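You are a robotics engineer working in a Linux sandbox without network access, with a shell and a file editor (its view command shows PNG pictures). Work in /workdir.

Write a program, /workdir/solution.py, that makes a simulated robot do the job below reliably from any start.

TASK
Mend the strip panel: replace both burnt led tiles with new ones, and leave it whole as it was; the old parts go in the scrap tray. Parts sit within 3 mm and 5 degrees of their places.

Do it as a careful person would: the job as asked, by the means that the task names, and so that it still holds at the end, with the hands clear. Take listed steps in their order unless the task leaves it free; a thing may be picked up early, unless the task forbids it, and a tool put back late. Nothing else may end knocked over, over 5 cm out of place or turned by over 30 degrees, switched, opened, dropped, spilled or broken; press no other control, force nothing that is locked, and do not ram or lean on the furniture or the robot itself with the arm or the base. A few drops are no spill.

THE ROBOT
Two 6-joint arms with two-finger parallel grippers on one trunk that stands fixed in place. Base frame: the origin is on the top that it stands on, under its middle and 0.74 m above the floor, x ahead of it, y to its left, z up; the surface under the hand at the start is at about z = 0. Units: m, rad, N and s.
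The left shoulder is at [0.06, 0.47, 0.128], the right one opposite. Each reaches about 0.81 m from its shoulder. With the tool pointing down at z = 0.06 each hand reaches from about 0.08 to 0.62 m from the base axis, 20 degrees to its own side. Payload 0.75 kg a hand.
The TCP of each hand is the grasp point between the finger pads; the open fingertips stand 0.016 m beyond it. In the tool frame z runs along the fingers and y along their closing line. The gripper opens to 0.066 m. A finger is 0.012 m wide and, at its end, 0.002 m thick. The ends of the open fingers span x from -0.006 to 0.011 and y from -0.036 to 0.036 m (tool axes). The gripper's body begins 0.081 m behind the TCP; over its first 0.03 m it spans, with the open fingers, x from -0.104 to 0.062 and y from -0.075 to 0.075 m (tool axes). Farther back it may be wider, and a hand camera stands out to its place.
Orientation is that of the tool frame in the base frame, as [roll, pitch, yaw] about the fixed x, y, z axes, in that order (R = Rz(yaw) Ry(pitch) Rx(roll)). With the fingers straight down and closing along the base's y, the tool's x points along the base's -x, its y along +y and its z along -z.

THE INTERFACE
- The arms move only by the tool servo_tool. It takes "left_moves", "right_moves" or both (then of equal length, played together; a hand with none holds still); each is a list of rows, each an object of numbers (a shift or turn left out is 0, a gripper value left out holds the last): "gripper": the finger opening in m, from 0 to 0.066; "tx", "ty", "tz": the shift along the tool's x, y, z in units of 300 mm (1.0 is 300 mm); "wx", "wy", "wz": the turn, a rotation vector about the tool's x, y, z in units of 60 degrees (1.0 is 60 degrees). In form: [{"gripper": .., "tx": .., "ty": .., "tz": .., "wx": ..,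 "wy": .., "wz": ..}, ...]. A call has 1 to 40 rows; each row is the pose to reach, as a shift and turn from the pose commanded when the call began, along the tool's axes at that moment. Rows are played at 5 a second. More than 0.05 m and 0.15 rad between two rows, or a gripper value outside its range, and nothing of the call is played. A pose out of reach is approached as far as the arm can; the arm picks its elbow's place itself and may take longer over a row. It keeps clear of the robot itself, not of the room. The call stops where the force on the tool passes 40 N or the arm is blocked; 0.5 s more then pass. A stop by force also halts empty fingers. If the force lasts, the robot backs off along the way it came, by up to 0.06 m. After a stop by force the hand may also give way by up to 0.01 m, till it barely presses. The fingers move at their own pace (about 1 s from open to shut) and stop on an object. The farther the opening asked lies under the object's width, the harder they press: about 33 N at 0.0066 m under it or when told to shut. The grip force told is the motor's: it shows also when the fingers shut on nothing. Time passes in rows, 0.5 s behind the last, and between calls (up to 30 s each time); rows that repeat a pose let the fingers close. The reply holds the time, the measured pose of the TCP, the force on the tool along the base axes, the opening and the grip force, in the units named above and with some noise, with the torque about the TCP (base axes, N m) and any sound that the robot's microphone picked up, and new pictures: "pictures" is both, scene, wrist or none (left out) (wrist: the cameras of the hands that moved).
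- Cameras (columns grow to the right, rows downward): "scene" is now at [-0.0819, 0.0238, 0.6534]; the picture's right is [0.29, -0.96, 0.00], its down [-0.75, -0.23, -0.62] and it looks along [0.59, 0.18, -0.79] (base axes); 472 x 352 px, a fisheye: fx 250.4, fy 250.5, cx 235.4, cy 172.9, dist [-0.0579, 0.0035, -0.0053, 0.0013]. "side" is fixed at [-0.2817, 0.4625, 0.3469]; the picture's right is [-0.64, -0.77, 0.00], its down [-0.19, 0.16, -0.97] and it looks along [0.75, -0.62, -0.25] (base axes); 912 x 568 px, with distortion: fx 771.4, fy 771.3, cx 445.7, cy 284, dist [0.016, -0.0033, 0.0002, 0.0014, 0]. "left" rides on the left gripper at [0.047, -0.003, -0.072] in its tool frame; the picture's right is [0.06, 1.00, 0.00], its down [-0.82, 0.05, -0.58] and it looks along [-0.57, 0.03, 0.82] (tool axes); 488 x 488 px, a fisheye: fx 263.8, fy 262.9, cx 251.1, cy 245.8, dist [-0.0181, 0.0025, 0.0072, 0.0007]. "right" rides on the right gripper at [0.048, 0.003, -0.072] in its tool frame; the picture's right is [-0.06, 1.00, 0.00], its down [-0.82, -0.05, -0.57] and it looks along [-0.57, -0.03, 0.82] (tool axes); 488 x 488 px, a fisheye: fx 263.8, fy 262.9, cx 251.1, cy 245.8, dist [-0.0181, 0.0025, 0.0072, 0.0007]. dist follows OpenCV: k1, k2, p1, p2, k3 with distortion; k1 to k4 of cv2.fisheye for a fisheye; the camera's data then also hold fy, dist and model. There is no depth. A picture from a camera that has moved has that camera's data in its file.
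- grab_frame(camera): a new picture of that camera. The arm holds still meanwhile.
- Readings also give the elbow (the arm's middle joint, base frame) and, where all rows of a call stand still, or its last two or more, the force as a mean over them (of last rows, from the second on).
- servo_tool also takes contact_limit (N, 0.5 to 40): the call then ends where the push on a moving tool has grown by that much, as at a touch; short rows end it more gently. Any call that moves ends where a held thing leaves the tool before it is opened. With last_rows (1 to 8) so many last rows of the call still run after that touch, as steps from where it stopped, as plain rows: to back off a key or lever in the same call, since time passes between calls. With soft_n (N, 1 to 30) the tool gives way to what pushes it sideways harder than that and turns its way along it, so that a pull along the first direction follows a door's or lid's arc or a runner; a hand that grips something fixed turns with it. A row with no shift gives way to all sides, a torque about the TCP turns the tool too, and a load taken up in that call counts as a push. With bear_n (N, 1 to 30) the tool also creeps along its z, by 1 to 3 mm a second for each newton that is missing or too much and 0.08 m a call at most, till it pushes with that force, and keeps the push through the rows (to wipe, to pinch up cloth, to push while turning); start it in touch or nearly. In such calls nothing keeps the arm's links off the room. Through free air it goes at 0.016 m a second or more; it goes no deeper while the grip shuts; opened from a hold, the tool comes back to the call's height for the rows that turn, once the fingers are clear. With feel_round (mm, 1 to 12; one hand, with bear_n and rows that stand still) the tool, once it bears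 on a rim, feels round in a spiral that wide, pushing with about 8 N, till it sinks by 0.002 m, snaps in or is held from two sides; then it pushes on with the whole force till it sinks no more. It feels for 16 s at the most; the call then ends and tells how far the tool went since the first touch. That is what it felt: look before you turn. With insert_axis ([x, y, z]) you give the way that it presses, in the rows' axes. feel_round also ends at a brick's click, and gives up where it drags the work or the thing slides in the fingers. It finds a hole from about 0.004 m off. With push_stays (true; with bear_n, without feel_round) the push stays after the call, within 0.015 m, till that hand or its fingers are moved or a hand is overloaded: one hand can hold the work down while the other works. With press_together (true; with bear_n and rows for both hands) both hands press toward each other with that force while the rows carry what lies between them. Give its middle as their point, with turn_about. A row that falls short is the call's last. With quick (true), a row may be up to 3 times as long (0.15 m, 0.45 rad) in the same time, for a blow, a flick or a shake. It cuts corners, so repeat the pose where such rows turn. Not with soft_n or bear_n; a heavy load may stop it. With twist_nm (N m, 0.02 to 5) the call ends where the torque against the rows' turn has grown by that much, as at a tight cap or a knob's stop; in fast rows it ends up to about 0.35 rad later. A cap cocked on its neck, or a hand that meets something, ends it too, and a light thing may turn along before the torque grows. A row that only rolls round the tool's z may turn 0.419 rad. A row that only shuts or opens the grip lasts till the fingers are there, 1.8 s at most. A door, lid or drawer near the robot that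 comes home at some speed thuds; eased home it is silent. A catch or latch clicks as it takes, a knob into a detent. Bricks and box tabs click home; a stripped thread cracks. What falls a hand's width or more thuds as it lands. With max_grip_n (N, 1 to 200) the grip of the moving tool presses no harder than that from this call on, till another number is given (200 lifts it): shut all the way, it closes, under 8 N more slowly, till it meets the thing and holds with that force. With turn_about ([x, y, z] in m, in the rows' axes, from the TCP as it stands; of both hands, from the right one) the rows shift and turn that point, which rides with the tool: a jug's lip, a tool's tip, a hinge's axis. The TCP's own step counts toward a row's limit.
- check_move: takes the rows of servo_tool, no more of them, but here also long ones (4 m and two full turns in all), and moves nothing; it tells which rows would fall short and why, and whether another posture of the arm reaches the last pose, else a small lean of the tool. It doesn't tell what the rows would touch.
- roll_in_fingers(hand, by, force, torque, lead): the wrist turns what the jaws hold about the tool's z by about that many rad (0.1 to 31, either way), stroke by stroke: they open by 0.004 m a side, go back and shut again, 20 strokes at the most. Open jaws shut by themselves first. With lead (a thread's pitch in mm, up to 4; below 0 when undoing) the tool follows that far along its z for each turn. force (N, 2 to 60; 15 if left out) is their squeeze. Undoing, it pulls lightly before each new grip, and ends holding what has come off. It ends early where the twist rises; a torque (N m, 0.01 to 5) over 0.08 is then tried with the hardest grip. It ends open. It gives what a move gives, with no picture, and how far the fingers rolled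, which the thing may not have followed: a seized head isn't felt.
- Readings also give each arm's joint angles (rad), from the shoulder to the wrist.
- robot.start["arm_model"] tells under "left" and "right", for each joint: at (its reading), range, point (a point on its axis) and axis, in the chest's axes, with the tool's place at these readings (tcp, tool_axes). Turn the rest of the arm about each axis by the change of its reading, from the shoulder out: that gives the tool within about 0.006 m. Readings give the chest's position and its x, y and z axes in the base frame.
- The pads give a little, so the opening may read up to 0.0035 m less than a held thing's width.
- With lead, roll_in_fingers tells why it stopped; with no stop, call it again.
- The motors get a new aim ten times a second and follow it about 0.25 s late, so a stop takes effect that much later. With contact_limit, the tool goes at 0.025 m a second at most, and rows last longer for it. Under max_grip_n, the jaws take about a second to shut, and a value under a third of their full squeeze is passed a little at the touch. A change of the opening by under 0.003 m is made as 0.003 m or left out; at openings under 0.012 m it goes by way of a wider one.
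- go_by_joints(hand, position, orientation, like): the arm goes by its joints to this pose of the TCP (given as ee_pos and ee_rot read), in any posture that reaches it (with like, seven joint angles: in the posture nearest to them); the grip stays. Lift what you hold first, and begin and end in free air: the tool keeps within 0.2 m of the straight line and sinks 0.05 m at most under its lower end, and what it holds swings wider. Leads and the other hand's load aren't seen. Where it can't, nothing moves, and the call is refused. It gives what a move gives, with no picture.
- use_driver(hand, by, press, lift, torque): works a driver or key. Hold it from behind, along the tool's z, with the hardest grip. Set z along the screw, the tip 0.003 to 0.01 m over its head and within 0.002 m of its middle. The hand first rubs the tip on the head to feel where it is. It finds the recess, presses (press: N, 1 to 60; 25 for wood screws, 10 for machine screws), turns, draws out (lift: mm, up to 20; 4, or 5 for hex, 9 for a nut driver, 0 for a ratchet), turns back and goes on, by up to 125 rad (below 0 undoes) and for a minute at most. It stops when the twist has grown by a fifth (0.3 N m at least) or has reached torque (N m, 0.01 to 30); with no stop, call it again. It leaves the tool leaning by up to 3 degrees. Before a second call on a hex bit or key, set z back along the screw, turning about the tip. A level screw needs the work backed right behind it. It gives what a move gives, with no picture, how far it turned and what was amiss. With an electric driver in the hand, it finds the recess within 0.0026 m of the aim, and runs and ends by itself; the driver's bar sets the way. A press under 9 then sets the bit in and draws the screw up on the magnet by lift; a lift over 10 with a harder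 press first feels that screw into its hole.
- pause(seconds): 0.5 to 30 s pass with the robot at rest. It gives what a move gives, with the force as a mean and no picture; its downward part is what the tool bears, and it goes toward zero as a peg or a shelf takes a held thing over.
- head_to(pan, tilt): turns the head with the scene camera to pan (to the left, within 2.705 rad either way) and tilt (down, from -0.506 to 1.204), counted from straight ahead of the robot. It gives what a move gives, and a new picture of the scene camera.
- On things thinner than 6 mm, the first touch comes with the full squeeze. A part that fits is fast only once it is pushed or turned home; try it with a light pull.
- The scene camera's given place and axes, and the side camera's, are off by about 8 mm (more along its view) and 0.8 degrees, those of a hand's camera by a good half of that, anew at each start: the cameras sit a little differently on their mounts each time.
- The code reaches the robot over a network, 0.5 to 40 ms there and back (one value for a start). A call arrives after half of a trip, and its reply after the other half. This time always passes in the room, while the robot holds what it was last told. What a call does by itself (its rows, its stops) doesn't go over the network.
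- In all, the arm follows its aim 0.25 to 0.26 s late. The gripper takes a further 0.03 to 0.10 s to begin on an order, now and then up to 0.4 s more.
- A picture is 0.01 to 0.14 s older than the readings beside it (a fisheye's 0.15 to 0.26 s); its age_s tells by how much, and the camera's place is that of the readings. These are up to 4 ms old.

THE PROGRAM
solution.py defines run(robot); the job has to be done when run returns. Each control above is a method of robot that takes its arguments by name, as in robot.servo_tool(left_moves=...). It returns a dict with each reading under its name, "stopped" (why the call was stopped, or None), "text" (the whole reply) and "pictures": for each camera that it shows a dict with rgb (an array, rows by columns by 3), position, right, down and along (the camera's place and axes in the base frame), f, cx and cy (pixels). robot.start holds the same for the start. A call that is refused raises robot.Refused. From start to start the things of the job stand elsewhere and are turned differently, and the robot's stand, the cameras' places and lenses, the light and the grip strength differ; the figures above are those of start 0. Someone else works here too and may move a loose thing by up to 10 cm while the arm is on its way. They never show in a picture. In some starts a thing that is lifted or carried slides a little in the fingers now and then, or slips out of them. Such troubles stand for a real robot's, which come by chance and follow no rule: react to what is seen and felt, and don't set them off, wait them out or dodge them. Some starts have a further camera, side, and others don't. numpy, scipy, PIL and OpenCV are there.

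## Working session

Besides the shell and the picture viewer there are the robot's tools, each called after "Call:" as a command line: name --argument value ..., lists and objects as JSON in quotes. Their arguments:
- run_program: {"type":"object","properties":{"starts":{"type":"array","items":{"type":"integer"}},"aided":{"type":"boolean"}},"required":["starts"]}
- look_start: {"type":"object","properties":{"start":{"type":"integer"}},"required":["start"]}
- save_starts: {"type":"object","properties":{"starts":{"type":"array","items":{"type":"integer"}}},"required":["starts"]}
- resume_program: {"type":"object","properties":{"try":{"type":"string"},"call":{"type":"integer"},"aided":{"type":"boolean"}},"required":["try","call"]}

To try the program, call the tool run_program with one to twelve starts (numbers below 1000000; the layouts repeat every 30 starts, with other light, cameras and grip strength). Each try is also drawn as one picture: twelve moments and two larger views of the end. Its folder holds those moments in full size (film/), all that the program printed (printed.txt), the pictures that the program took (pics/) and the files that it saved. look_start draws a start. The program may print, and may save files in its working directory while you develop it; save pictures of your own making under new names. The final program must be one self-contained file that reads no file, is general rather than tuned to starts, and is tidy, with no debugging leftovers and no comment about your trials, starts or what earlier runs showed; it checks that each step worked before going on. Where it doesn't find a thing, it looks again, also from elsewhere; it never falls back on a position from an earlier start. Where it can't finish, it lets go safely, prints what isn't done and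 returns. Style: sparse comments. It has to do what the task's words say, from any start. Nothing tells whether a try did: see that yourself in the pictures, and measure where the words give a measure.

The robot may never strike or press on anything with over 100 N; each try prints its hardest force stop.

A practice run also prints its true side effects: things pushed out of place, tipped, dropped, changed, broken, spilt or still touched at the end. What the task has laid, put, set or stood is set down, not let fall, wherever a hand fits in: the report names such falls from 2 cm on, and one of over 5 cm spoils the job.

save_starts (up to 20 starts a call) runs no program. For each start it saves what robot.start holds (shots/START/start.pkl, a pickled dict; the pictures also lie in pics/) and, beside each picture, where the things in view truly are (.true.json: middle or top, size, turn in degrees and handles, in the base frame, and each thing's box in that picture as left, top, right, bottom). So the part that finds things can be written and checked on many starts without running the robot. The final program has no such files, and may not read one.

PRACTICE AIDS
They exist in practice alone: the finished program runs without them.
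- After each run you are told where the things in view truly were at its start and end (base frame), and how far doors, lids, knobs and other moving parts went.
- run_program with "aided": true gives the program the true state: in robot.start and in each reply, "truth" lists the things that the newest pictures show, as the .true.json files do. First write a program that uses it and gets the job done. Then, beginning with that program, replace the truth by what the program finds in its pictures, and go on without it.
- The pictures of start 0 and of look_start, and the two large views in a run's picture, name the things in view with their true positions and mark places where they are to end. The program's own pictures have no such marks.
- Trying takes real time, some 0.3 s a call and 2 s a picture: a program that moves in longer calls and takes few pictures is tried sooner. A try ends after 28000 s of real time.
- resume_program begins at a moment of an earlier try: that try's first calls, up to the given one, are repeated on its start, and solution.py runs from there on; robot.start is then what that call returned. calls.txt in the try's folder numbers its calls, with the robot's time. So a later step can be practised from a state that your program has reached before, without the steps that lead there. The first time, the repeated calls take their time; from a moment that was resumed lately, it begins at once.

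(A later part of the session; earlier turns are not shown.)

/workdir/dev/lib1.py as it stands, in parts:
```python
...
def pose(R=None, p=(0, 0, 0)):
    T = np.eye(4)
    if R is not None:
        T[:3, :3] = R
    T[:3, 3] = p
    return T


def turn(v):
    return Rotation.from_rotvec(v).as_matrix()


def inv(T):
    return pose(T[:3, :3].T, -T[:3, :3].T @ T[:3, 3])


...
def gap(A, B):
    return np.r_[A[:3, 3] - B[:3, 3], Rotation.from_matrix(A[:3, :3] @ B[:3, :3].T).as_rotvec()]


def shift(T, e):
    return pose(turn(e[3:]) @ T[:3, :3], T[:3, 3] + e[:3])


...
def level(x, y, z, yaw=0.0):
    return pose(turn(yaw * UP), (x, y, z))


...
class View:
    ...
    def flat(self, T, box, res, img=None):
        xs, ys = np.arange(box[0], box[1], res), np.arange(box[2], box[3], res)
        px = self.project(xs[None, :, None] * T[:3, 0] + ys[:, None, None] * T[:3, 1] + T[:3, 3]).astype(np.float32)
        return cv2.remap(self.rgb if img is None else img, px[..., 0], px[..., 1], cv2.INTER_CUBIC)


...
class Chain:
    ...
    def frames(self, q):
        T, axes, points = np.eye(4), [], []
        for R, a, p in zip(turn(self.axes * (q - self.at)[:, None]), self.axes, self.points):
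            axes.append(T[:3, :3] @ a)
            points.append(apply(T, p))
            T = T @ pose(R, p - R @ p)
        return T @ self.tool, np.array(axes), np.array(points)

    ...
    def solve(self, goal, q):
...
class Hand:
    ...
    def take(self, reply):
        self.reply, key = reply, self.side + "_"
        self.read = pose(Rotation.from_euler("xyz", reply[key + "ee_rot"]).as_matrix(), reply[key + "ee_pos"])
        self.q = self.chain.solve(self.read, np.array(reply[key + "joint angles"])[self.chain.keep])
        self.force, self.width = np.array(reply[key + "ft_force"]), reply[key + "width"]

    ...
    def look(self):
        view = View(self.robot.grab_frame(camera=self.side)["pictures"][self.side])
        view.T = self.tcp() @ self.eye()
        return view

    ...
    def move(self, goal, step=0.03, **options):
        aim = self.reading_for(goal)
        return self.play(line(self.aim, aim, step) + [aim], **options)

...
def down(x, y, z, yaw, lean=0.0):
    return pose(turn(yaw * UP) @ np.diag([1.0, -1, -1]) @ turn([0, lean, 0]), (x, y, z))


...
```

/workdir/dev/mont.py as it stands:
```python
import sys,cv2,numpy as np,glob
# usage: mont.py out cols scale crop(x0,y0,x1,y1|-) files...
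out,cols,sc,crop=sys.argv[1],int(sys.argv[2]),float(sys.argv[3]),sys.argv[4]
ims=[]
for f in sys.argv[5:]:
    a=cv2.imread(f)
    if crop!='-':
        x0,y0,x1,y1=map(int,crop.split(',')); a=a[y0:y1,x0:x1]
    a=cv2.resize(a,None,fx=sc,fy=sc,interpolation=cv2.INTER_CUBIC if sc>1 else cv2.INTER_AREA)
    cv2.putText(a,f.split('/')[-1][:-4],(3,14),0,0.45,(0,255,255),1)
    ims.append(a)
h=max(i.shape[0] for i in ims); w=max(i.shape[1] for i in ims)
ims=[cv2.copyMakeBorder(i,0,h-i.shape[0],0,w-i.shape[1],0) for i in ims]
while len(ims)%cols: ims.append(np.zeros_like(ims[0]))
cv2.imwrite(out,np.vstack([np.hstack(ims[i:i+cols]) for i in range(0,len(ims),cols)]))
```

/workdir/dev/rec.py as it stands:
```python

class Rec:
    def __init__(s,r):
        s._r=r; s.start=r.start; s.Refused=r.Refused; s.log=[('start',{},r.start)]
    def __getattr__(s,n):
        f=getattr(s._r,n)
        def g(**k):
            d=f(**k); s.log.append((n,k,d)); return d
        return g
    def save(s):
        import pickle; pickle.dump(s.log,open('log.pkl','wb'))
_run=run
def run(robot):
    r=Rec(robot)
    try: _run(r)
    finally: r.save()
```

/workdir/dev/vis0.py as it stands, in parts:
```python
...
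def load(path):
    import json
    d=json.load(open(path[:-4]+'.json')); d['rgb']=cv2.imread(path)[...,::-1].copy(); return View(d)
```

View /workdir/start0/pics/000_scene.png

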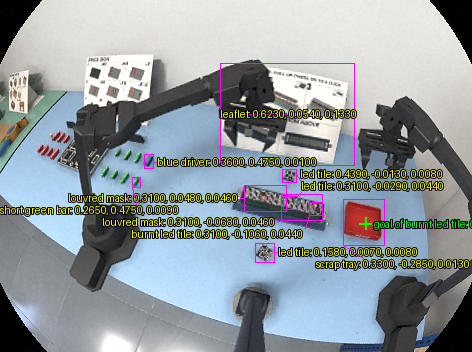

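```bash
cd /workdir && ls runs/007_start0 runs/007_start0/pics | head -60; python3 dev/mont.py tmp/m.png 3 1 - $(ls runs/007_start0/pics/*_right.png | sed -n '2p;5p;8p;9p;10p;11p'); cat shots/0/pics/000_scene.true.json | head -c 3000
```

```text
runs/007_start0:
calls.txt
film
film.png
log.pkl
pics
printed.txt
solution.py

runs/007_start0/pics:
000_left.json
000_left.png
000_right.json
000_right.png
000_scene.json
000_scene.png
000_side.json
000_side.png
004_right.json
004_right.png
005_right.json
005_right.png
007_right.json
007_right.png
009_right.json
009_right.png
012_right.json
012_right.png
027_right.json
027_right.png
030_right.json
030_right.png
033_right.json
033_right.png
035_right.json
035_right.png
036_side.json
036_side.png
041_right.json
041_right.png
042_side.json
042_side.png
044_right.json
044_right.png
045_side.json
045_side.png
047_right.json
047_right.png
057_right.json
057_right.png
062_right.json
062_right.png
070_right.json
070_right.png
080_right.json
080_right.png
085_right.json
085_right.png
094_right.json
094_right.png
{"time_s": 0.0, "things": [{"name": "led tile", "centre": [0.31, 0.086, 0.044], "size": [0.038, 0.038, 0.016], "yaw": -90.0, "tilt": 0, "foot_top_z": [0.036, 0.052]}, {"name": "led tile", "centre": [0.439, -0.013, 0.008], "size": [0.038, 0.038, 0.016], "yaw": -6.0, "tilt": 0, "foot_top_z": [0.0, 0.016], "box": [282, 169, 296, 182]}, {"name": "led tile", "centre": [0.31, 0.009, 0.044], "size": [0.038, 0.038, 0.016], "yaw": -90.0, "tilt": 0, "foot_top_z": [0.036, 0.052]}, {"name": "led tile", "centre": [0.31, -0.029, 0.044], "size": [0.038, 0.038, 0.016], "yaw": -90.0, "tilt": 0, "foot_top_z": [0.036, 0.052], "box": [283, 196, 297, 209]}, {"name": "led tile", "centre": [0.31, -0.068, 0.044], "size": [0.038, 0.038, 0.016], "yaw": -90.0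, "tilt": 0, "foot_top_z": [0.036, 0.052]}, {"name": "led tile", "centre": [0.158, 0.007, 0.008], "size": [0.038, 0.038, 0.016], "yaw": -18.0, "tilt": 0, "foot_top_z": [0.0, 0.016], "box": [255, 243, 274, 262]}, {"name": "louvred mask", "centre": [0.31, 0.048, 0.046], "size": [0.115, 0.045, 0.019], "yaw": -90.0, "tilt": 0, "foot_top_z": [0.036, 0.055], "box": [244, 185, 286, 211]}, {"name": "louvred mask", "centre": [0.31, -0.068, 0.046], "size": [0.115, 0.045, 0.019], "yaw": -90.0, "tilt": 0, "foot_top_z": [0.036, 0.055], "box": [281, 194, 322, 220]}, {"name": "burnt led tile", "centre": [0.31, 0.048, 0.044], "size": [0.038, 0.038, 0.016], "yaw": -90.0, "tilt": 0, "foot_top_z": [0.036, 0.052]}, {"name": "burnt led tile", "centre": [0.31, -0.106, 0.044], "size": [0.038, 0.038, 0.016], "yaw": -90.0, "tilt": 0, "foot_top_z": [0.036, 0.052], "box": [309, 202, 322, 215]}, {"name": "scrap tray inside", "top": [0.33, -0.285, 0.004], "size": [0.12, 0.1], "yaw": -90.0}, {"name": "scrap tray", "centre": [0.33, -0.285, 0.013], "size": [0.13, 0.11, 0.026], "yaw": -90.0, "tilt": 0, "foot_top_z": [0.0, 0.026], "box": [343, 199, 384, 245]}, {"name": "leaflet", "centre": [0.623, 0.054, 0.133], "size": [0.42, 0.193, 0.265], "yaw": -85.0, "tilt": 0, "foot_top_z": [0.0, 0.265], "box": [220, 63, 354, 165]}, {"name": "blue driver", "centre": [0.36, 0.475, 0.01], "size": [0.018, 0.044, 0.02], "yaw": -89.0, "tilt": 0, "foot_top_z": [0.0, 0.02], "box": [144, 154, 153, 168]}, {"name": "short green bar", "centre": [0.265, 0.475, 0.009], "size": [0.04, 0.012, 0.018], "yaw": -2.0, "tilt": 0, "foot_top_z": [0.0, 0.018], "box": [132, 177, 140, 187]}]}
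```

View /workdir/tmp/m.png

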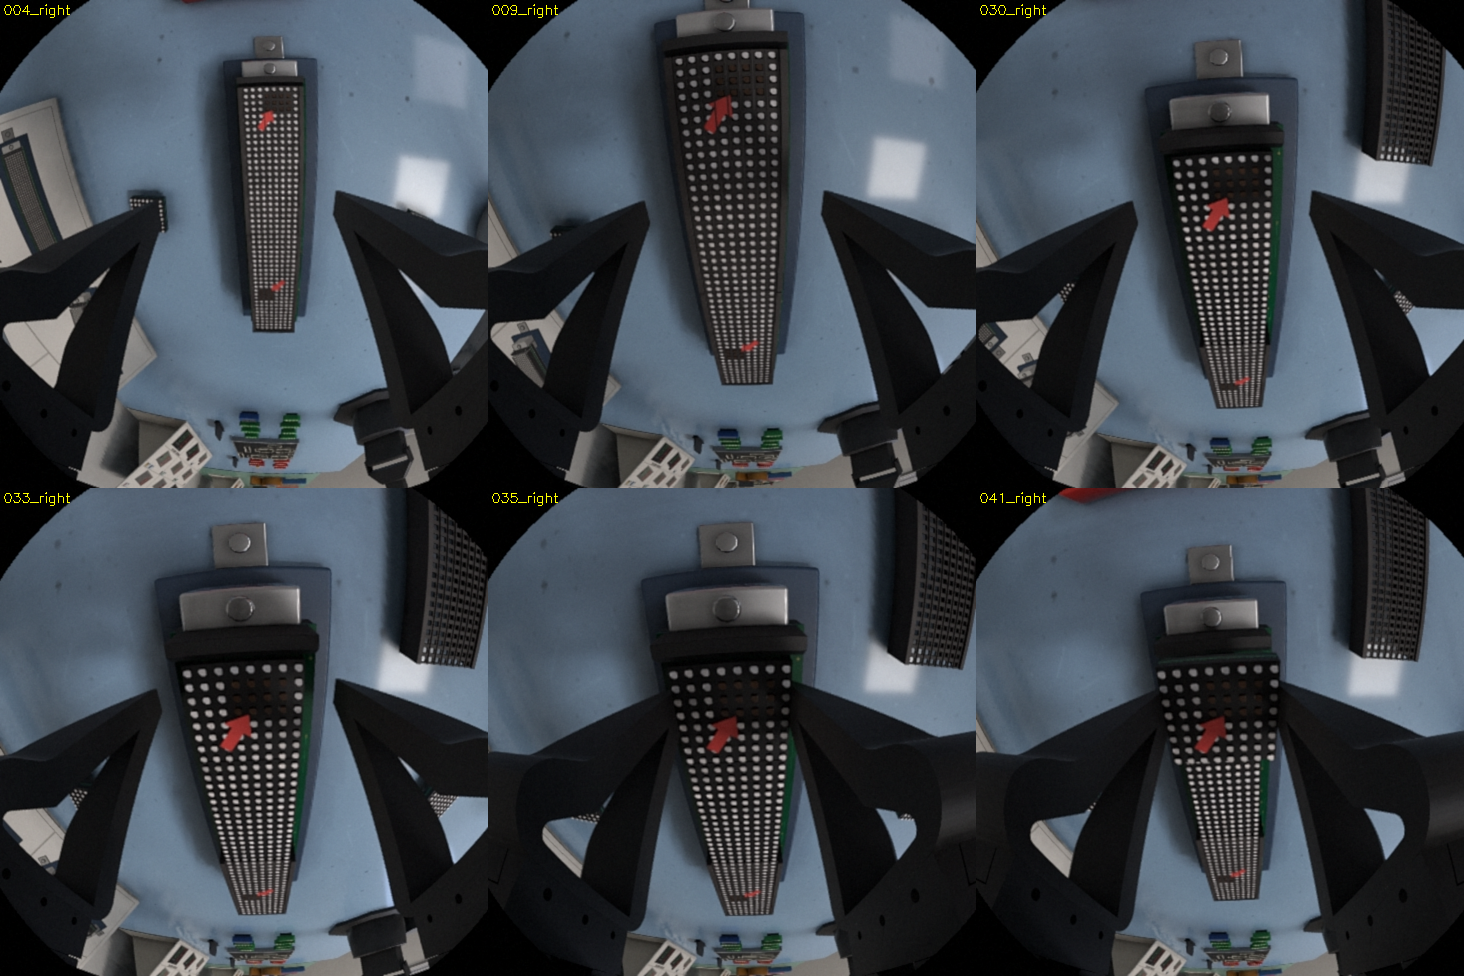

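```bash
cd /workdir && cat > dev/e6.py <<'EOF'
def run(robot):
    L=Hand(robot,'left'); A=Hand(robot,'right')
    L.move(down(0.27,0.47,0.25,np.pi)); A.move(down(0.27,-0.47,0.25,np.pi))
    robot.head_to(pan=0.0,tilt=1.05)
    L.look(); A.look()
EOF
cat dev/lib1.py dev/e6.py dev/rec.py > solution.py; python3 - <<'EOF'
import pickle,numpy as np
s=pickle.load(open('/workdir/shots/0/start.pkl','rb'))
for side in ('left','right'):
    m=s['arm_model'][side]
    for k in m: print(side,k,np.round(m[k],3).tolist())
EOF
```

```text
left at [0.92, 0.363, 0.0, 1.072, 0.001, 1.729, 0.912]
left range [[-3.054, 3.054], [-1.815, 1.222], [0.0, 0.0], [0.035, 3.107], [-3.054, 3.054], [-1.833, 2.199], [-3.054, 3.054]]
left point [[0.06, 0.47, -0.048], [0.06, 0.47, 0.0], [0.06, 0.47, 0.0], [0.158, 0.341, 0.259], [0.278, 0.183, 0.286], [0.338, 0.105, 0.3], [0.337, 0.106, 0.195]]
left axis [[0.0, 0.0, -1.0], [0.795, 0.606, 0.0], [0.0, 0.0, 0.0], [0.795, 0.606, 0.0], [-0.6, 0.788, -0.135], [0.796, 0.606, -0.001], [0.014, -0.017, 1.0]]Traceback (most recent call last):
  File "<stdin>", line 5, in <module>
    return _wrapfunc(a, 'round', decimals=decimals, out=out)
    return _wrapit(obj, method, *args, **kwds)
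    result = getattr(arr, method)(*args, **kwds)
numpy._core._exceptions._UFuncOutputCastingError: Cannot cast ufunc 'multiply' output from dtype('float64') to dtype('bool') with casting rule 'same_kind'
```

Call:
run_program --starts '[30,31,35,38,42,47,55,56]'

```text
start 30: the program ran to its end; ended at 7 s after 5 calls; force stops 0; side effects: none; picture: runs/008_start30/film.png
truly, at the start (base frame, m): led tile middle [0.31, 0.086, 0.044], turned -90.0 degrees; led tile middle [0.439, -0.013, 0.008], turned -6.0 degrees; led tile middle [0.31, 0.009, 0.044], turned -90.0 degrees; led tile middle [0.31, -0.029, 0.044], turned -90.0 degrees; led tile middle [0.31, -0.068, 0.044], turned -90.0 degrees; led tile middle [0.158, 0.007, 0.008], turned -18.0 degrees; louvred mask middle [0.31, 0.048, 0.046], turned -90.0 degrees; louvred mask middle [0.31, -0.068, 0.046], turned -90.0 degrees; burnt led tile middle [0.31, 0.048, 0.044], turned -90.0 degrees; burnt led tile middle [0.31, -0.106, 0.044], turned -90.0 degrees; scrap tray inside top [0.33, -0.285, 0.004], turned -90.0 degrees; scrap tray middle [0.33, -0.285, 0.013], turned -90.0 degrees; leaflet middle [0.623, 0.054, 0.133], turned -85.0 degrees; blue driver middle [0.36, 0.475, 0.01], turned -89.0 degrees; short green bar middle [0.265, 0.475, 0.009], turned -2.0 degrees
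truly, at the end (base frame, m): led tile middle [0.31, 0.086, 0.044], turned -90.0 degrees; led tile middle [0.439, -0.013, 0.008], turned -6.0 degrees; led tile middle [0.31, 0.009, 0.044], turned -90.0 degrees; led tile middle [0.31, -0.029, 0.044], turned -90.0 degrees; led tile middle [0.31, -0.068, 0.044], turned -90.0 degrees; led tile middle [0.158, 0.007, 0.008], turned -18.0 degrees; louvred mask middle [0.31, 0.048, 0.046], turned -90.0 degrees; louvred mask middle [0.31, -0.068, 0.046], turned -90.0 degrees; burnt led tile middle [0.31, 0.048, 0.044], turned -90.0 degrees; burnt led tile middle [0.31, -0.106, 0.044], turned -90.0 degrees; scrap tray inside top [0.33, -0.285, 0.004], turned -90.0 degrees; short green bar middle [0.265, 0.475, 0.009], turned -2.0 degrees; long green bar middle [0.265, 0.525, 0.009], turned -94.0 degrees; blue driver middle [0.36, 0.475, 0.01], turned -89.0 degrees; short green bar middle [0.265, 0.575, 0.009], turned -4.0 degrees; long green bar middle [0.362, 0.525, 0.009], turned -88.0 degrees

start 31: the program ran to its end; ended at 8 s after 5 calls; force stops 0; side effects: none; picture: runs/008_start31/film.png
truly, at the start (base frame, m): led tile middle [0.31, 0.086, 0.044], turned -90.0 degrees; led tile middle [0.278, 0.251, 0.008], turned 147.0 degrees; led tile middle [0.31, 0.009, 0.044], turned -90.0 degrees; led tile middle [0.31, -0.029, 0.044], turned -90.0 degrees; led tile middle [0.31, -0.068, 0.044], turned -90.0 degrees; led tile middle [0.412, 0.014, 0.008], turned 42.0 degrees; louvred mask middle [0.31, 0.048, 0.046], turned -90.0 degrees; louvred mask middle [0.31, -0.068, 0.046], turned -90.0 degrees; burnt led tile middle [0.31, 0.048, 0.044], turned -90.0 degrees; burnt led tile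 middle [0.31, -0.106, 0.044], turned -90.0 degrees; scrap tray inside top [0.33, -0.285, 0.004], turned -90.0 degrees; scrap tray middle [0.33, -0.285, 0.013], turned -90.0 degrees; leaflet middle [0.565, 0.124, 0.133], turned -87.0 degrees; blue driver middle [0.36, 0.475, 0.01], turned -89.0 degrees
truly, at the end (base frame, m): led tile middle [0.31, 0.086, 0.044], turned -90.0 degrees; led tile middle [0.278, 0.251, 0.008], turned 147.0 degrees; led tile middle [0.31, 0.009, 0.044], turned -90.0 degrees; led tile middle [0.31, -0.029, 0.044], turned -90.0 degrees; led tile middle [0.31, -0.068, 0.044], turned -90.0 degrees; led tile middle [0.412, 0.014, 0.008], turned 42.0 degrees; louvred mask middle [0.31, 0.048, 0.046], turned -90.0 degrees; louvred mask middle [0.31, -0.068, 0.046], turned -90.0 degrees; burnt led tile middle [0.31, 0.048, 0.044], turned -90.0 degrees; burnt led tile middle [0.31, -0.106, 0.044], turned -90.0 degrees; scrap tray inside top [0.33, -0.285, 0.004], turned -90.0 degrees; short green bar middle [0.265, 0.475, 0.009], turned -2.0 degrees; long green bar middle [0.265, 0.525, 0.009], turned -94.0 degrees; blue driver middle [0.36, 0.475, 0.01], turned -89.0 degrees; short green bar middle [0.265, 0.575, 0.009], turned -4.0 degrees; long green bar middle [0.362, 0.525, 0.009], turned -88.0 degrees

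start 35: the program ran to its end; ended at 7 s after 5 calls; force stops 0; side effects: none; picture: runs/008_start35/film.png
truly, at the start (base frame, m): led tile middle [0.31, 0.086, 0.044], turned -90.0 degrees; led tile middle [0.416, -0.022, 0.008], turned -93.0 degrees; led tile middle [0.31, 0.009, 0.044], turned -90.0 degrees; led tile middle [0.31, -0.029, 0.044], turned -90.0 degrees; led tile middle [0.31, -0.068, 0.044], turned -90.0 degrees; led tile middle [0.214, 0.015, 0.008], turned -166.0 degrees; louvred mask middle [0.31, 0.048, 0.046], turned -90.0 degrees; louvred mask middle [0.31, -0.068, 0.046], turned -90.0 degrees; burnt led tile middle [0.31, 0.048, 0.044], turned -90.0 degrees; burnt led tile middle [0.31, -0.106, 0.044], turned -90.0 degrees; scrap tray inside top [0.33, -0.285, 0.004], turned -90.0 degrees; scrap tray middle [0.33, -0.285, 0.013], turned -90.0 degrees; leaflet middle [0.609, -0.018, 0.133], turned -100.0 degrees; blue driver middle [0.36, 0.475, 0.01], turned -89.0 degrees; short green bar middle [0.265, 0.475, 0.009], turned -2.0 degrees
truly, at the end (base frame, m): led tile middle [0.31, 0.086, 0.044], turned -90.0 degrees; led tile middle [0.416, -0.022, 0.008], turned -93.0 degrees; led tile middle [0.31, 0.009, 0.044], turned -90.0 degrees; led tile middle [0.31, -0.029, 0.044], turned -90.0 degrees; led tile middle [0.31, -0.068, 0.044], turned -90.0 degrees; led tile middle [0.214, 0.015, 0.008], turned -166.0 degrees; louvred mask middle [0.31, 0.048, 0.046], turned -90.0 degrees; louvred mask middle [0.31, -0.068, 0.046], turned -90.0 degrees; burnt led tile middle [0.31, 0.048, 0.044], turned -90.0 degrees; burnt led tile middle [0.31, -0.106, 0.044], turned -90.0 degrees; scrap tray inside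 top [0.33, -0.285, 0.004], turned -90.0 degrees; short green bar middle [0.265, 0.475, 0.009], turned -2.0 degrees; long green bar middle [0.265, 0.525, 0.009], turned -94.0 degrees; blue driver middle [0.36, 0.475, 0.01], turned -89.0 degrees; short green bar middle [0.265, 0.575, 0.009], turned -4.0 degrees; long green bar middle [0.362, 0.525, 0.009], turned -88.0 degrees

start 38: the program ran to its end; ended at 7 s after 5 calls; force stops 0; side effects: none; picture: runs/008_start38/film.png
truly, at the start (base frame, m): led tile middle [0.26, 0.036, 0.044], turned -90.0 degrees; led tile middle [0.361, 0.199, 0.008], turned 48.0 degrees; led tile middle [0.26, -0.041, 0.044], turned -90.0 degrees; led tile middle [0.26, -0.079, 0.044], turned -90.0 degrees; led tile middle [0.26, -0.118, 0.044], turned -90.0 degrees; led tile middle [0.114, -0.022, 0.008], turned 145.0 degrees; louvred mask middle [0.26, -0.002, 0.046], turned -90.0 degrees; louvred mask middle [0.26, -0.118, 0.046], turned -90.0 degrees; burnt led tile middle [0.26, -0.002, 0.044], turned -90.0 degrees; burnt led tile middle [0.26, -0.156, 0.044], turned -90.0 degrees; scrap tray inside top [0.28, -0.335, 0.004], turned -90.0 degrees; leaflet middle [0.547, -0.106, 0.133], turned -87.0 degrees; scrap tray middle [0.28, -0.335, 0.013], turned -90.0 degrees; blue driver middle [0.31, 0.425, 0.01], turned -89.0 degrees
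truly, at the end (base frame, m): led tile middle [0.26, 0.036, 0.044], turned -90.0 degrees; led tile middle [0.361, 0.199, 0.008], turned 48.0 degrees; led tile middle [0.26, -0.041, 0.044], turned -90.0 degrees; led tile middle [0.26, -0.079, 0.044], turned -90.0 degrees; led tile middle [0.26, -0.118, 0.044], turned -90.0 degrees; led tile middle [0.114, -0.022, 0.008], turned 145.0 degrees; louvred mask middle [0.26, -0.002, 0.046], turned -90.0 degrees; louvred mask middle [0.26, -0.118, 0.046], turned -90.0 degrees; burnt led tile middle [0.26, -0.002, 0.044], turned -90.0 degrees; burnt led tile middle [0.26, -0.156, 0.044], turned -90.0 degrees; scrap tray inside top [0.28, -0.335, 0.004], turned -90.0 degrees; long green bar middle [0.312, 0.475, 0.009], turned -88.0 degrees; blue driver middle [0.31, 0.425, 0.01], turned -89.0 degrees; long green bar middle [0.215, 0.475, 0.009], turned -94.0 degrees; short green bar middle [0.215, 0.425, 0.009], turned -2.0 degrees; long green bar middle [0.312, 0.525, 0.009], turned -91.0 degrees

start 42: the program ran to its end; ended at 8 s after 5 calls; force stops 0; side effects: none; picture: runs/008_start42/film.png
truly, at the start (base frame, m): led tile middle [0.31, 0.086, 0.044], turned -90.0 degrees; led tile middle [0.424, 0.029, 0.008], turned 168.0 degrees; led tile middle [0.31, 0.009, 0.044], turned -90.0 degrees; led tile middle [0.31, -0.029, 0.044], turned -90.0 degrees; led tile middle [0.31, -0.068, 0.044], turned -90.0 degrees; led tile middle [0.438, 0.156, 0.008], turned -128.0 degrees; louvred mask middle [0.31, 0.048, 0.046], turned -90.0 degrees; louvred mask middle [0.31, -0.068, 0.046], turned -90.0 degrees; burnt led tile middle [0.31, 0.048, 0.044], turned -90.0 degrees; burnt led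 tile middle [0.31, -0.106, 0.044], turned -90.0 degrees; scrap tray inside top [0.33, -0.285, 0.004], turned -90.0 degrees; scrap tray middle [0.33, -0.285, 0.013], turned -90.0 degrees; leaflet middle [0.61, 0.04, 0.133], turned -86.0 degrees; blue driver middle [0.36, 0.475, 0.01], turned -89.0 degrees; short green bar middle [0.265, 0.475, 0.009], turned -2.0 degrees
truly, at the end (base frame, m): led tile middle [0.31, 0.086, 0.044], turned -90.0 degrees; led tile middle [0.424, 0.029, 0.008], turned 168.0 degrees; led tile middle [0.31, 0.009, 0.044], turned -90.0 degrees; led tile middle [0.31, -0.029, 0.044], turned -90.0 degrees; led tile middle [0.31, -0.068, 0.044], turned -90.0 degrees; led tile middle [0.438, 0.156, 0.008], turned -128.0 degrees; louvred mask middle [0.31, 0.048, 0.046], turned -90.0 degrees; louvred mask middle [0.31, -0.068, 0.046], turned -90.0 degrees; burnt led tile middle [0.31, 0.048, 0.044], turned -90.0 degrees; burnt led tile middle [0.31, -0.106, 0.044], turned -90.0 degrees; scrap tray inside top [0.33, -0.285, 0.004], turned -90.0 degrees; short green bar middle [0.265, 0.475, 0.009], turned -2.0 degrees; long green bar middle [0.265, 0.525, 0.009], turned -94.0 degrees; blue driver middle [0.36, 0.475, 0.01], turned -89.0 degrees; short green bar middle [0.265, 0.575, 0.009], turned -4.0 degrees; long green bar middle [0.362, 0.525, 0.009], turned -88.0 degrees

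start 47: the program ran to its end; ended at 5 s after 5 calls; force stops 0; side effects: none; picture: runs/008_start47/film.png
truly, at the start (base frame, m): led tile middle [0.26, 0.036, 0.044], turned -90.0 degrees; led tile middle [0.261, 0.271, 0.008], turned 0.0 degrees; led tile middle [0.26, -0.041, 0.044], turned -90.0 degrees; led tile middle [0.26, -0.079, 0.044], turned -90.0 degrees; led tile middle [0.26, -0.118, 0.044], turned -90.0 degrees; led tile middle [0.322, 0.118, 0.008], turned 74.0 degrees; louvred mask middle [0.26, -0.002, 0.046], turned -90.0 degrees; louvred mask middle [0.26, -0.118, 0.046], turned -90.0 degrees; burnt led tile middle [0.26, -0.002, 0.044], turned -90.0 degrees; burnt led tile middle [0.26, -0.156, 0.044], turned -90.0 degrees; scrap tray inside top [0.28, -0.335, 0.004], turned -90.0 degrees; black visor middle [0.395, 0.535, 0.021], turned -88.0 degrees; long green bar middle [0.312, 0.475, 0.009], turned -88.0 degrees; blue driver middle [0.31, 0.425, 0.01], turned -89.0 degrees; long green bar middle [0.312, 0.525, 0.009], turned -91.0 degrees; leaflet middle [0.507, -0.153, 0.133], turned -89.0 degrees
truly, at the end (base frame, m): led tile middle [0.26, 0.036, 0.044], turned -90.0 degrees; led tile middle [0.261, 0.271, 0.008], turned 0.0 degrees; led tile middle [0.26, -0.041, 0.044], turned -90.0 degrees; led tile middle [0.26, -0.079, 0.044], turned -90.0 degrees; led tile middle [0.26, -0.118, 0.044], turned -90.0 degrees; led tile middle [0.322, 0.118, 0.008], turned 74.0 degrees; louvred mask middle [0.26, -0.002, 0.046], turned -90.0 degrees; louvred mask middle [0.26, -0.118, 0.046], turned -90.0 degrees; burnt led tile middle [0.26, -0.002, 0.044], turned -90.0 degrees; burnt led tile middle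 [0.26, -0.156, 0.044], turned -90.0 degrees; scrap tray inside top [0.28, -0.335, 0.004], turned -90.0 degrees; long green bar middle [0.312, 0.475, 0.009], turned -88.0 degrees; blue driver middle [0.31, 0.425, 0.01], turned -89.0 degrees; long green bar middle [0.215, 0.475, 0.009], turned -93.0 degrees; long green bar middle [0.312, 0.525, 0.009], turned -91.0 degrees; short green bar middle [0.215, 0.425, 0.009], turned -2.0 degrees

start 55: the program ran to its end; ended at 8 s after 5 calls; force stops 0; side effects: none; picture: runs/008_start55/film.png
truly, at the start (base frame, m): led tile middle [0.31, 0.086, 0.044], turned -90.0 degrees; led tile middle [0.457, 0.025, 0.008], turned -28.0 degrees; led tile middle [0.31, 0.009, 0.044], turned -90.0 degrees; led tile middle [0.31, -0.029, 0.044], turned -90.0 degrees; led tile middle [0.31, -0.068, 0.044], turned -90.0 degrees; led tile middle [0.413, -0.05, 0.008], turned 110.0 degrees; louvred mask middle [0.31, 0.048, 0.046], turned -90.0 degrees; louvred mask middle [0.31, -0.068, 0.046], turned -90.0 degrees; burnt led tile middle [0.31, 0.048, 0.044], turned -90.0 degrees; burnt led tile middle [0.31, -0.106, 0.044], turned -90.0 degrees; scrap tray inside top [0.33, -0.285, 0.004], turned -90.0 degrees; scrap tray middle [0.33, -0.285, 0.013], turned -90.0 degrees; leaflet middle [0.608, 0.127, 0.133], turned -88.0 degrees; blue driver middle [0.36, 0.475, 0.01], turned -89.0 degrees; short green bar middle [0.265, 0.475, 0.009], turned -2.0 degrees
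truly, at the end (base frame, m): led tile middle [0.31, 0.086, 0.044], turned -90.0 degrees; led tile middle [0.457, 0.025, 0.008], turned -28.0 degrees; led tile middle [0.31, 0.009, 0.044], turned -90.0 degrees; led tile middle [0.31, -0.029, 0.044], turned -90.0 degrees; led tile middle [0.31, -0.068, 0.044], turned -90.0 degrees; led tile middle [0.413, -0.05, 0.008], turned 110.0 degrees; louvred mask middle [0.31, 0.048, 0.046], turned -90.0 degrees; louvred mask middle [0.31, -0.068, 0.046], turned -90.0 degrees; burnt led tile middle [0.31, 0.048, 0.044], turned -90.0 degrees; burnt led tile middle [0.31, -0.106, 0.044], turned -90.0 degrees; scrap tray inside top [0.33, -0.285, 0.004], turned -90.0 degrees; short green bar middle [0.265, 0.475, 0.009], turned -2.0 degrees; long green bar middle [0.265, 0.525, 0.009], turned -94.0 degrees; blue driver middle [0.36, 0.475, 0.01], turned -89.0 degrees; short green bar middle [0.265, 0.575, 0.009], turned -4.0 degrees; long green bar middle [0.362, 0.525, 0.009], turned -88.0 degrees

start 56: the program ran to its end; ended at 7 s after 5 calls; force stops 0; side effects: none; picture: runs/008_start56/film.png
truly, at the start (base frame, m): led tile middle [0.31, 0.086, 0.044], turned -90.0 degrees; led tile middle [0.097, 0.077, 0.008], turned 131.0 degrees; led tile middle [0.31, 0.009, 0.044], turned -90.0 degrees; led tile middle [0.31, -0.029, 0.044], turned -90.0 degrees; led tile middle [0.31, -0.068, 0.044], turned -90.0 degrees; led tile middle [0.466, -0.039, 0.008], turned -111.0 degrees; louvred mask middle [0.31, 0.048, 0.046], turned -90.0 degrees; louvred mask middle [0.31, -0.068, 0.046], turned -90.0 degrees; burnt led tile middle [0.31, 0.048, 0.044], turned -90.0 degrees; burnt led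 tile middle [0.31, -0.106, 0.044], turned -90.0 degrees; scrap tray inside top [0.33, -0.285, 0.004], turned -90.0 degrees; scrap tray middle [0.33, -0.285, 0.013], turned -90.0 degrees; leaflet middle [0.627, 0.106, 0.133], turned -88.0 degrees; blue driver middle [0.36, 0.475, 0.01], turned -89.0 degrees; short green bar middle [0.265, 0.475, 0.009], turned -2.0 degrees
truly, at the end (base frame, m): led tile middle [0.31, 0.086, 0.044], turned -90.0 degrees; led tile middle [0.097, 0.077, 0.008], turned 131.0 degrees; led tile middle [0.31, 0.009, 0.044], turned -90.0 degrees; led tile middle [0.31, -0.029, 0.044], turned -90.0 degrees; led tile middle [0.31, -0.068, 0.044], turned -90.0 degrees; led tile middle [0.466, -0.039, 0.008], turned -111.0 degrees; louvred mask middle [0.31, 0.048, 0.046], turned -90.0 degrees; louvred mask middle [0.31, -0.068, 0.046], turned -90.0 degrees; burnt led tile middle [0.31, 0.048, 0.044], turned -90.0 degrees; burnt led tile middle [0.31, -0.106, 0.044], turned -90.0 degrees; scrap tray inside top [0.33, -0.285, 0.004], turned -90.0 degrees; short green bar middle [0.265, 0.475, 0.009], turned -2.0 degrees; long green bar middle [0.265, 0.525, 0.009], turned -94.0 degrees; blue driver middle [0.36, 0.475, 0.01], turned -89.0 degrees; short green bar middle [0.265, 0.575, 0.009], turned -4.0 degrees; long green bar middle [0.362, 0.525, 0.009], turned -88.0 degrees
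```

```bash
cd /workdir && ls runs/008_start30/pics && python3 dev/mont.py tmp/m.png 3 1 - $(for d in runs/008_start*; do ls $d/pics/*_scene.png | tail -1; done)
```

```text
000_left.json
000_left.png
000_right.json
000_right.png
000_scene.json
000_scene.png
000_side.json
000_side.png
004_scene.json
004_scene.png
005_left.json
005_left.png
006_right.json
006_right.png
```

View /workdir/tmp/m.png

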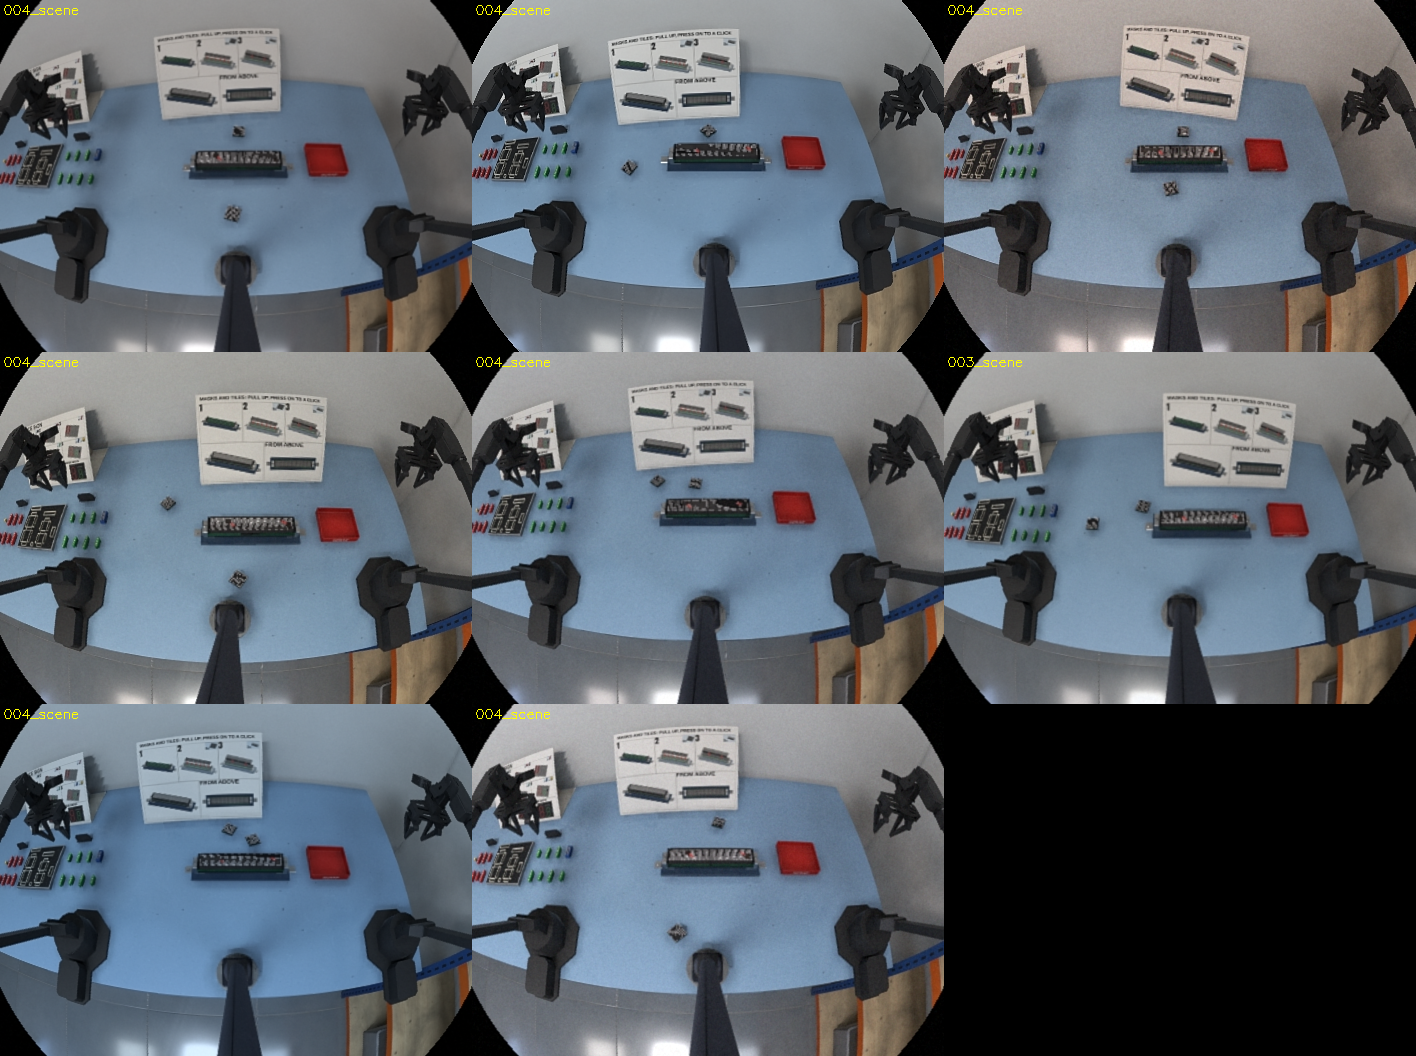

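```bash
cd /workdir && cat > tmp/k.py <<'EOF'
import pickle,sys,numpy as np
exec(open('dev/lib1.py').read())
class R: pass
for path in ('runs/007_start0/log.pkl','runs/005_start4/log.pkl'):
  log=pickle.load(open(path,'rb'))
  r=R(); r.start=log[0][2]
  for side in ('right','left'):
    A=Hand(r,side); D=[];Tq=[]; ok=True
    for n,k,d in log[1:]:
        if n!='servo_tool' or side+'_moves' not in k: continue
        row=k[side+'_moves'][-1]
        e=np.array([row[x] for x in ('tx','ty','tz','wx','wy','wz')]); 
        aim=A.aim@pose(turn(e[3:]*np.pi/3),e[:3]*0.3)
        A.take(d)
        if d['stopped']:
            print(d['stopped'])
            if 'measured' in d['text']: aim=A.read
            else:
                way=gap(aim,A.aim); aim=shift(A.aim,way*(gap(A.read,A.aim)[:3]@way[:3]/(way[:3]@way[:3])))
        A.aim=aim
        qc=A.chain.solve(aim,A.q); T,ax,pt=A.chain.frames(A.q)
        J=np.r_[np.cross(ax,T[:3,3]-pt).T,ax.T]
        D.append(qc-A.q); Tq.append(-J.T@np.r_[A.force,d[side+'_ft_torque']])
    D=np.array(D);Tq=np.array(Tq)
    if len(D)<5: continue
    print(path,side,len(D))
    for j in range(6):
        p=np.polyfit(D[:,j],Tq[:,j],1)
        print(j,'K %.0f off %.2f res %.2f'%(p[0],p[1],np.std(Tq[:,j]-np.polyval(p,D[:,j]))),'lag mrad pct',np.round(np.percentile(D[:,j]*1e3,[2,10,25,50,75,90,98]),1))
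print([d['text'] for n,k,d in log if n=='servo_tool'][2])
EOF
python3 tmp/k.py
```

```text
stopped in row 3 (right hand): the force on the tool changed by as much as was asked; the commanded pose now lies on the row's line, as far along as the tool got
stopped in row 3 (right hand): the force on the tool passed its limit at 43 N (the readings are from after the stop); the commanded pose is now the measured one
stopped in row 4 (right hand): the force on the tool passed its limit at 42 N (the readings are from after the stop); the commanded pose is now the measured one
runs/007_start0/log.pkl right 104
0 K 41 off -0.03 res 0.27 lag mrad pct [-6.7 -5.2 -2.   1.2  5.5  9.  10.5]
1 K 256 off 0.15 res 1.66 lag mrad pct [-17.1  -9.2   2.4   7.7  17.8  36.9  47. ]
2 K 137 off 0.03 res 0.78 lag mrad pct [-11.1  -5.6   1.9   8.2  13.8  20.8  28.1]
3 K 3 off -0.05 res 0.12 lag mrad pct [-2.3  0.5  2.7  5.2 10.  11.8 13.3]
4 K 68 off -0.16 res 0.42 lag mrad pct [-40.5 -30.7 -14.   -0.3   3.6   9.4  18.1]
5 K 8 off 0.02 res 0.05 lag mrad pct [-10.   -8.3  -7.   -4.8  -1.2   0.5   3.8]
runs/005_start4/log.pkl right 29
0 K 38 off 0.02 res 0.30 lag mrad pct [-6.5 -4.9 -4.5 -2.5  2.4  3.2  5.8]
1 K 7 off -0.35 res 0.64 lag mrad pct [-22.7 -18.8 -16.7 -13.7   3.6   5.4   6.8]
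2 K 114 off -0.45 res 0.77 lag mrad pct [-9.3 -7.8 -4.9 -2.4  8.3 13.9 18.9]
3 K -3 off -0.01 res 0.16 lag mrad pct [-1.8 -0.4  1.4  3.1  4.8  8.2  9.8]
4 K -37 off -0.07 res 0.86 lag mrad pct [-10.5  -6.6  -4.1  -1.8   0.4   2.9   4.2]
5 K 8 off 0.03 res 0.04 lag mrad pct [-11.2 -10.1  -9.   -2.2   0.6   3.6   7.4]
runs/005_start4/log.pkl left 29
0 K 9 off 0.03 res 0.24 lag mrad pct [-5.1 -4.3 -3.2  0.2  4.7  5.3  7.4]
1 K -4 off -0.30 res 0.56 lag mrad pct [-18.9 -16.1 -14.1  -9.1   7.3  10.4  12.9]
2 K 95 off 0.49 res 0.98 lag mrad pct [-23.3 -17.2 -12.5  -4.7   1.4   5.5   8.6]
3 K 5 off 0.03 res 0.09 lag mrad pct [-10.2  -3.4  -2.8  -2.2  -0.8   1.8   2. ]
4 K -3 off 0.09 res 0.99 lag mrad pct [-2.7 -2.2 -1.1  3.1  5.1  8.4 10.8]
5 K 9 off -0.02 res 0.04 lag mrad pct [-6.3 -4.7 -3.1 -1.   5.6  6.9  9.1]
time_s: 7.9
left_ee_pos: [0.2494, 0.329, 0.2487]
left_ee_rot: [3.135, -0.012, 3.135]
left_ft_force: [1.8, -2.5, 2.2]
left_mean force: [1.68, -1.95, 1.68]
left_ft_torque: [-0.01, -0.01, 0.09]
left_width: 0.066
left_gripper_force: 0.1
left_joint angles: [0.639, -0.394, 0.0, 1.897, 0.002, 1.655, 0.632]
left_elbow: [0.0112, 0.5059, 0.4281]
right_ee_pos: [0.3126, -0.0691, 0.1548]
right_ee_rot: [-3.136, 0.004, -1.583]
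right_ft_force: [0.3, 0.5, 2.5]
right_mean force: [0.13, 0.85, 1.37]
right_ft_torque: [-0.04, 0.05, -0.06]
right_width: 0.066
right_gripper_force: 0.1
right_joint angles: [1.011, 0.408, 0.0, 1.246, -0.003, 1.482, -0.55]
right_elbow: [0.152, -0.3231, 0.3801]
right joints allow a turn about the tool's z of: [3.491, -2.443]
chest position: [0.0, 0.0, 0.128]
chest axes: [[1.0, 0.0, 0.0], [0.0, 1.0, 0.0], [0.0, 0.0, 1.0]]
head pan, tilt: [-0.237, 0.85]
```

```bash
cd /workdir && cat > tmp/s1.py <<'EOF'
import pickle,glob,numpy as np
exec(open('dev/lib1.py').read())
ims=[]
for d in sorted(glob.glob('runs/008_*')):
    log=pickle.load(open(d+'/log.pkl','rb'))
    v=View([r for n,k,r in log if n=='head_to'][0]['pictures']['scene'])
    rgb=v.flat(inv(v.T)@level(0,0,0.012),(-0.05,0.7,-0.55,0.55),0.0025).astype(np.float32)+4
    t=np.median(rgb[100:340,60:200].reshape(-1,3),0); print(t)
    r=np.log(cv2.GaussianBlur(rgb,(0,0),1)/t)
    hue=r[...,0]-r[...,2]; dark=-r[...,2]
    ims.append(np.vstack([rgb.clip(0,255).astype(np.uint8),np.dstack([np.clip(hue*500,0,255),np.clip(dark*300,0,255),np.clip(-hue*500,0,255)]).astype(np.uint8)]))
cv2.imwrite('tmp/m.png',np.hstack(ims[1:7])[...,::-1])
EOF
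python3 tmp/s1.py
```

```text
[106. 126. 149.]
[112. 138. 164.]
[120. 136. 155.]
[116. 140. 160.]
[113. 137. 162.]
[112. 135. 156.]
[ 96. 130. 166.]
[121. 144. 171.]
```

View /workdir/tmp/m.png

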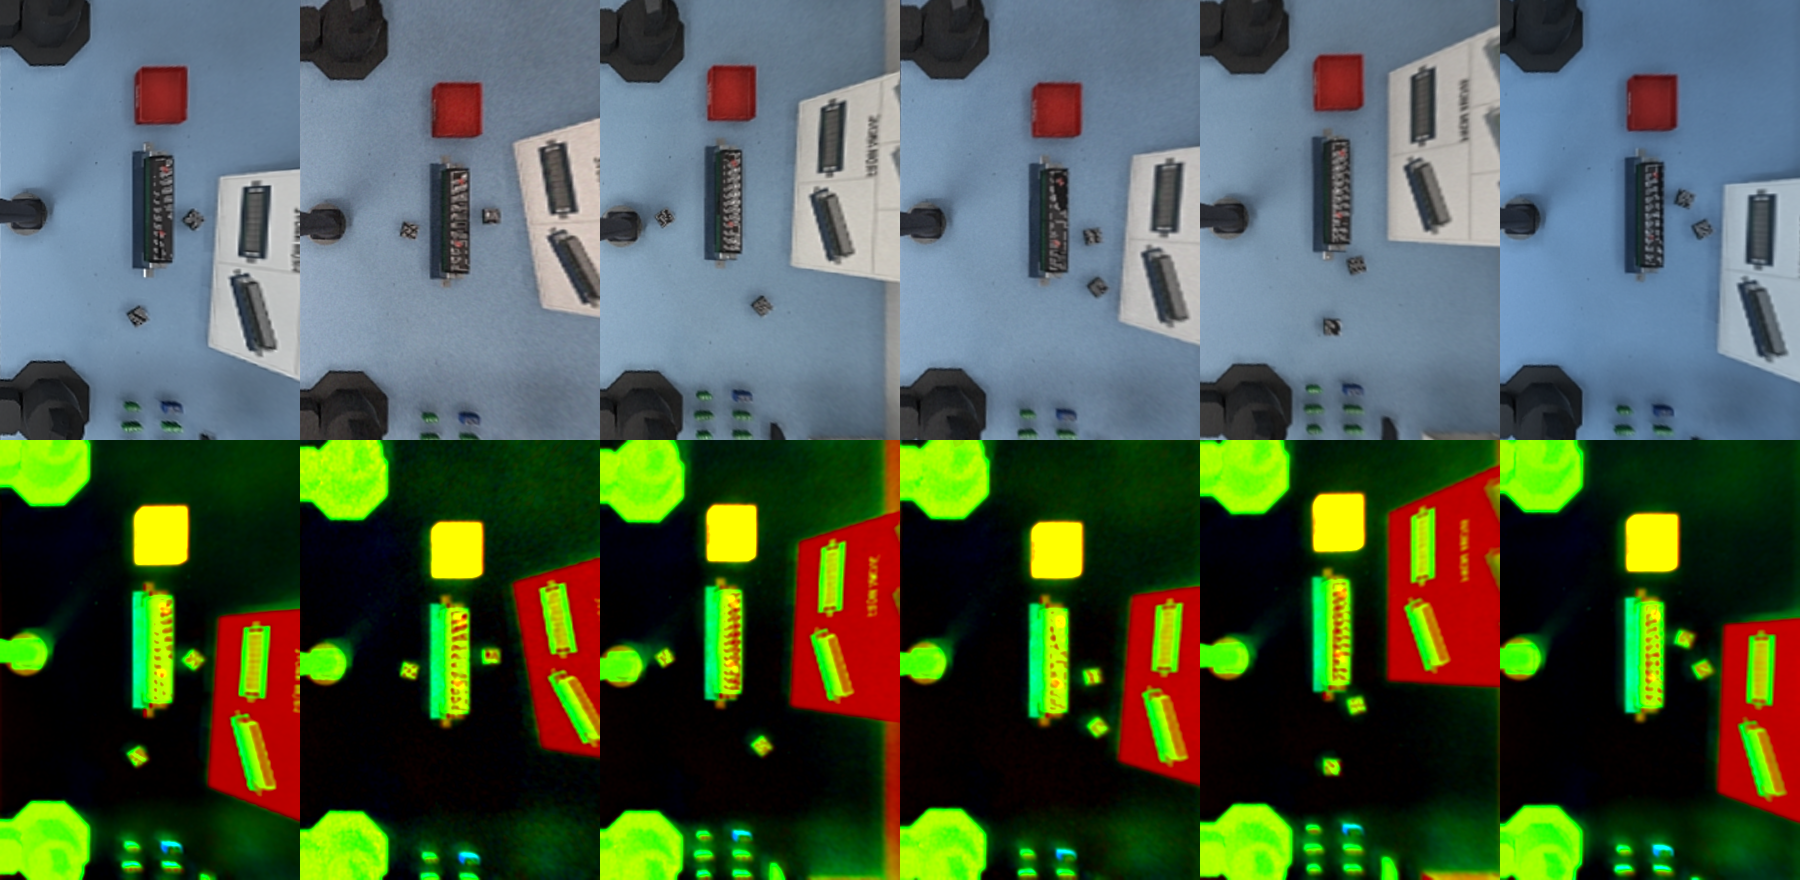

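```bash
cd /workdir && ls runs/004_start0/pics/*_right.png | tr '\n' ' '; python3 - <<'EOF'
import cv2,numpy as np,glob
fs=sorted(glob.glob('/workdir/runs/004_start0/pics/*_right.png'))
fs=[f for f in fs if int(f.split('/')[-1][:3])>=14][:12]
ims=[]
for f in fs:
    a=cv2.imread(f); a=(255*(a/255.)**0.6).astype(np.uint8); cv2.putText(a,f.split('/')[-1][:-4],(3,14),0,0.45,(0,255,255),1); ims.append(a)
while len(ims)%4: ims.append(0*ims[0])
cv2.imwrite('/workdir/tmp/m.png',np.vstack([np.hstack(ims[i:i+4]) for i in range(0,len(ims),4)]))
EOF
```

```text
runs/004_start0/pics/000_right.png runs/004_start0/pics/004_right.png runs/004_start0/pics/008_right.png runs/004_start0/pics/013_right.png runs/004_start0/pics/017_right.png runs/004_start0/pics/018_right.png runs/004_start0/pics/019_right.png runs/004_start0/pics/020_right.png runs/004_start0/pics/021_right.png runs/004_start0/pics/022_right.png runs/004_start0/pics/023_right.png runs/004_start0/pics/024_right.png runs/004_start0/pics/025_right.png runs/004_start0/pics/027_right.png runs/004_start0/pics/028_right.png runs/004_start0/pics/029_right.png runs/004_start0/pics/030_right.png runs/004_start0/pics/031_right.png runs/004_start0/pics/032_right.png runs/004_start0/pics/035_right.png runs/004_start0/pics/036_right.png runs/004_start0/pics/037_right.png runs/004_start0/pics/038_right.png runs/004_start0/pics/039_right.png runs/004_start0/pics/040_right.png runs/004_start0/pics/041_right.png runs/004_start0/pics/044_right.png runs/004_start0/pics/049_right.png 
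```

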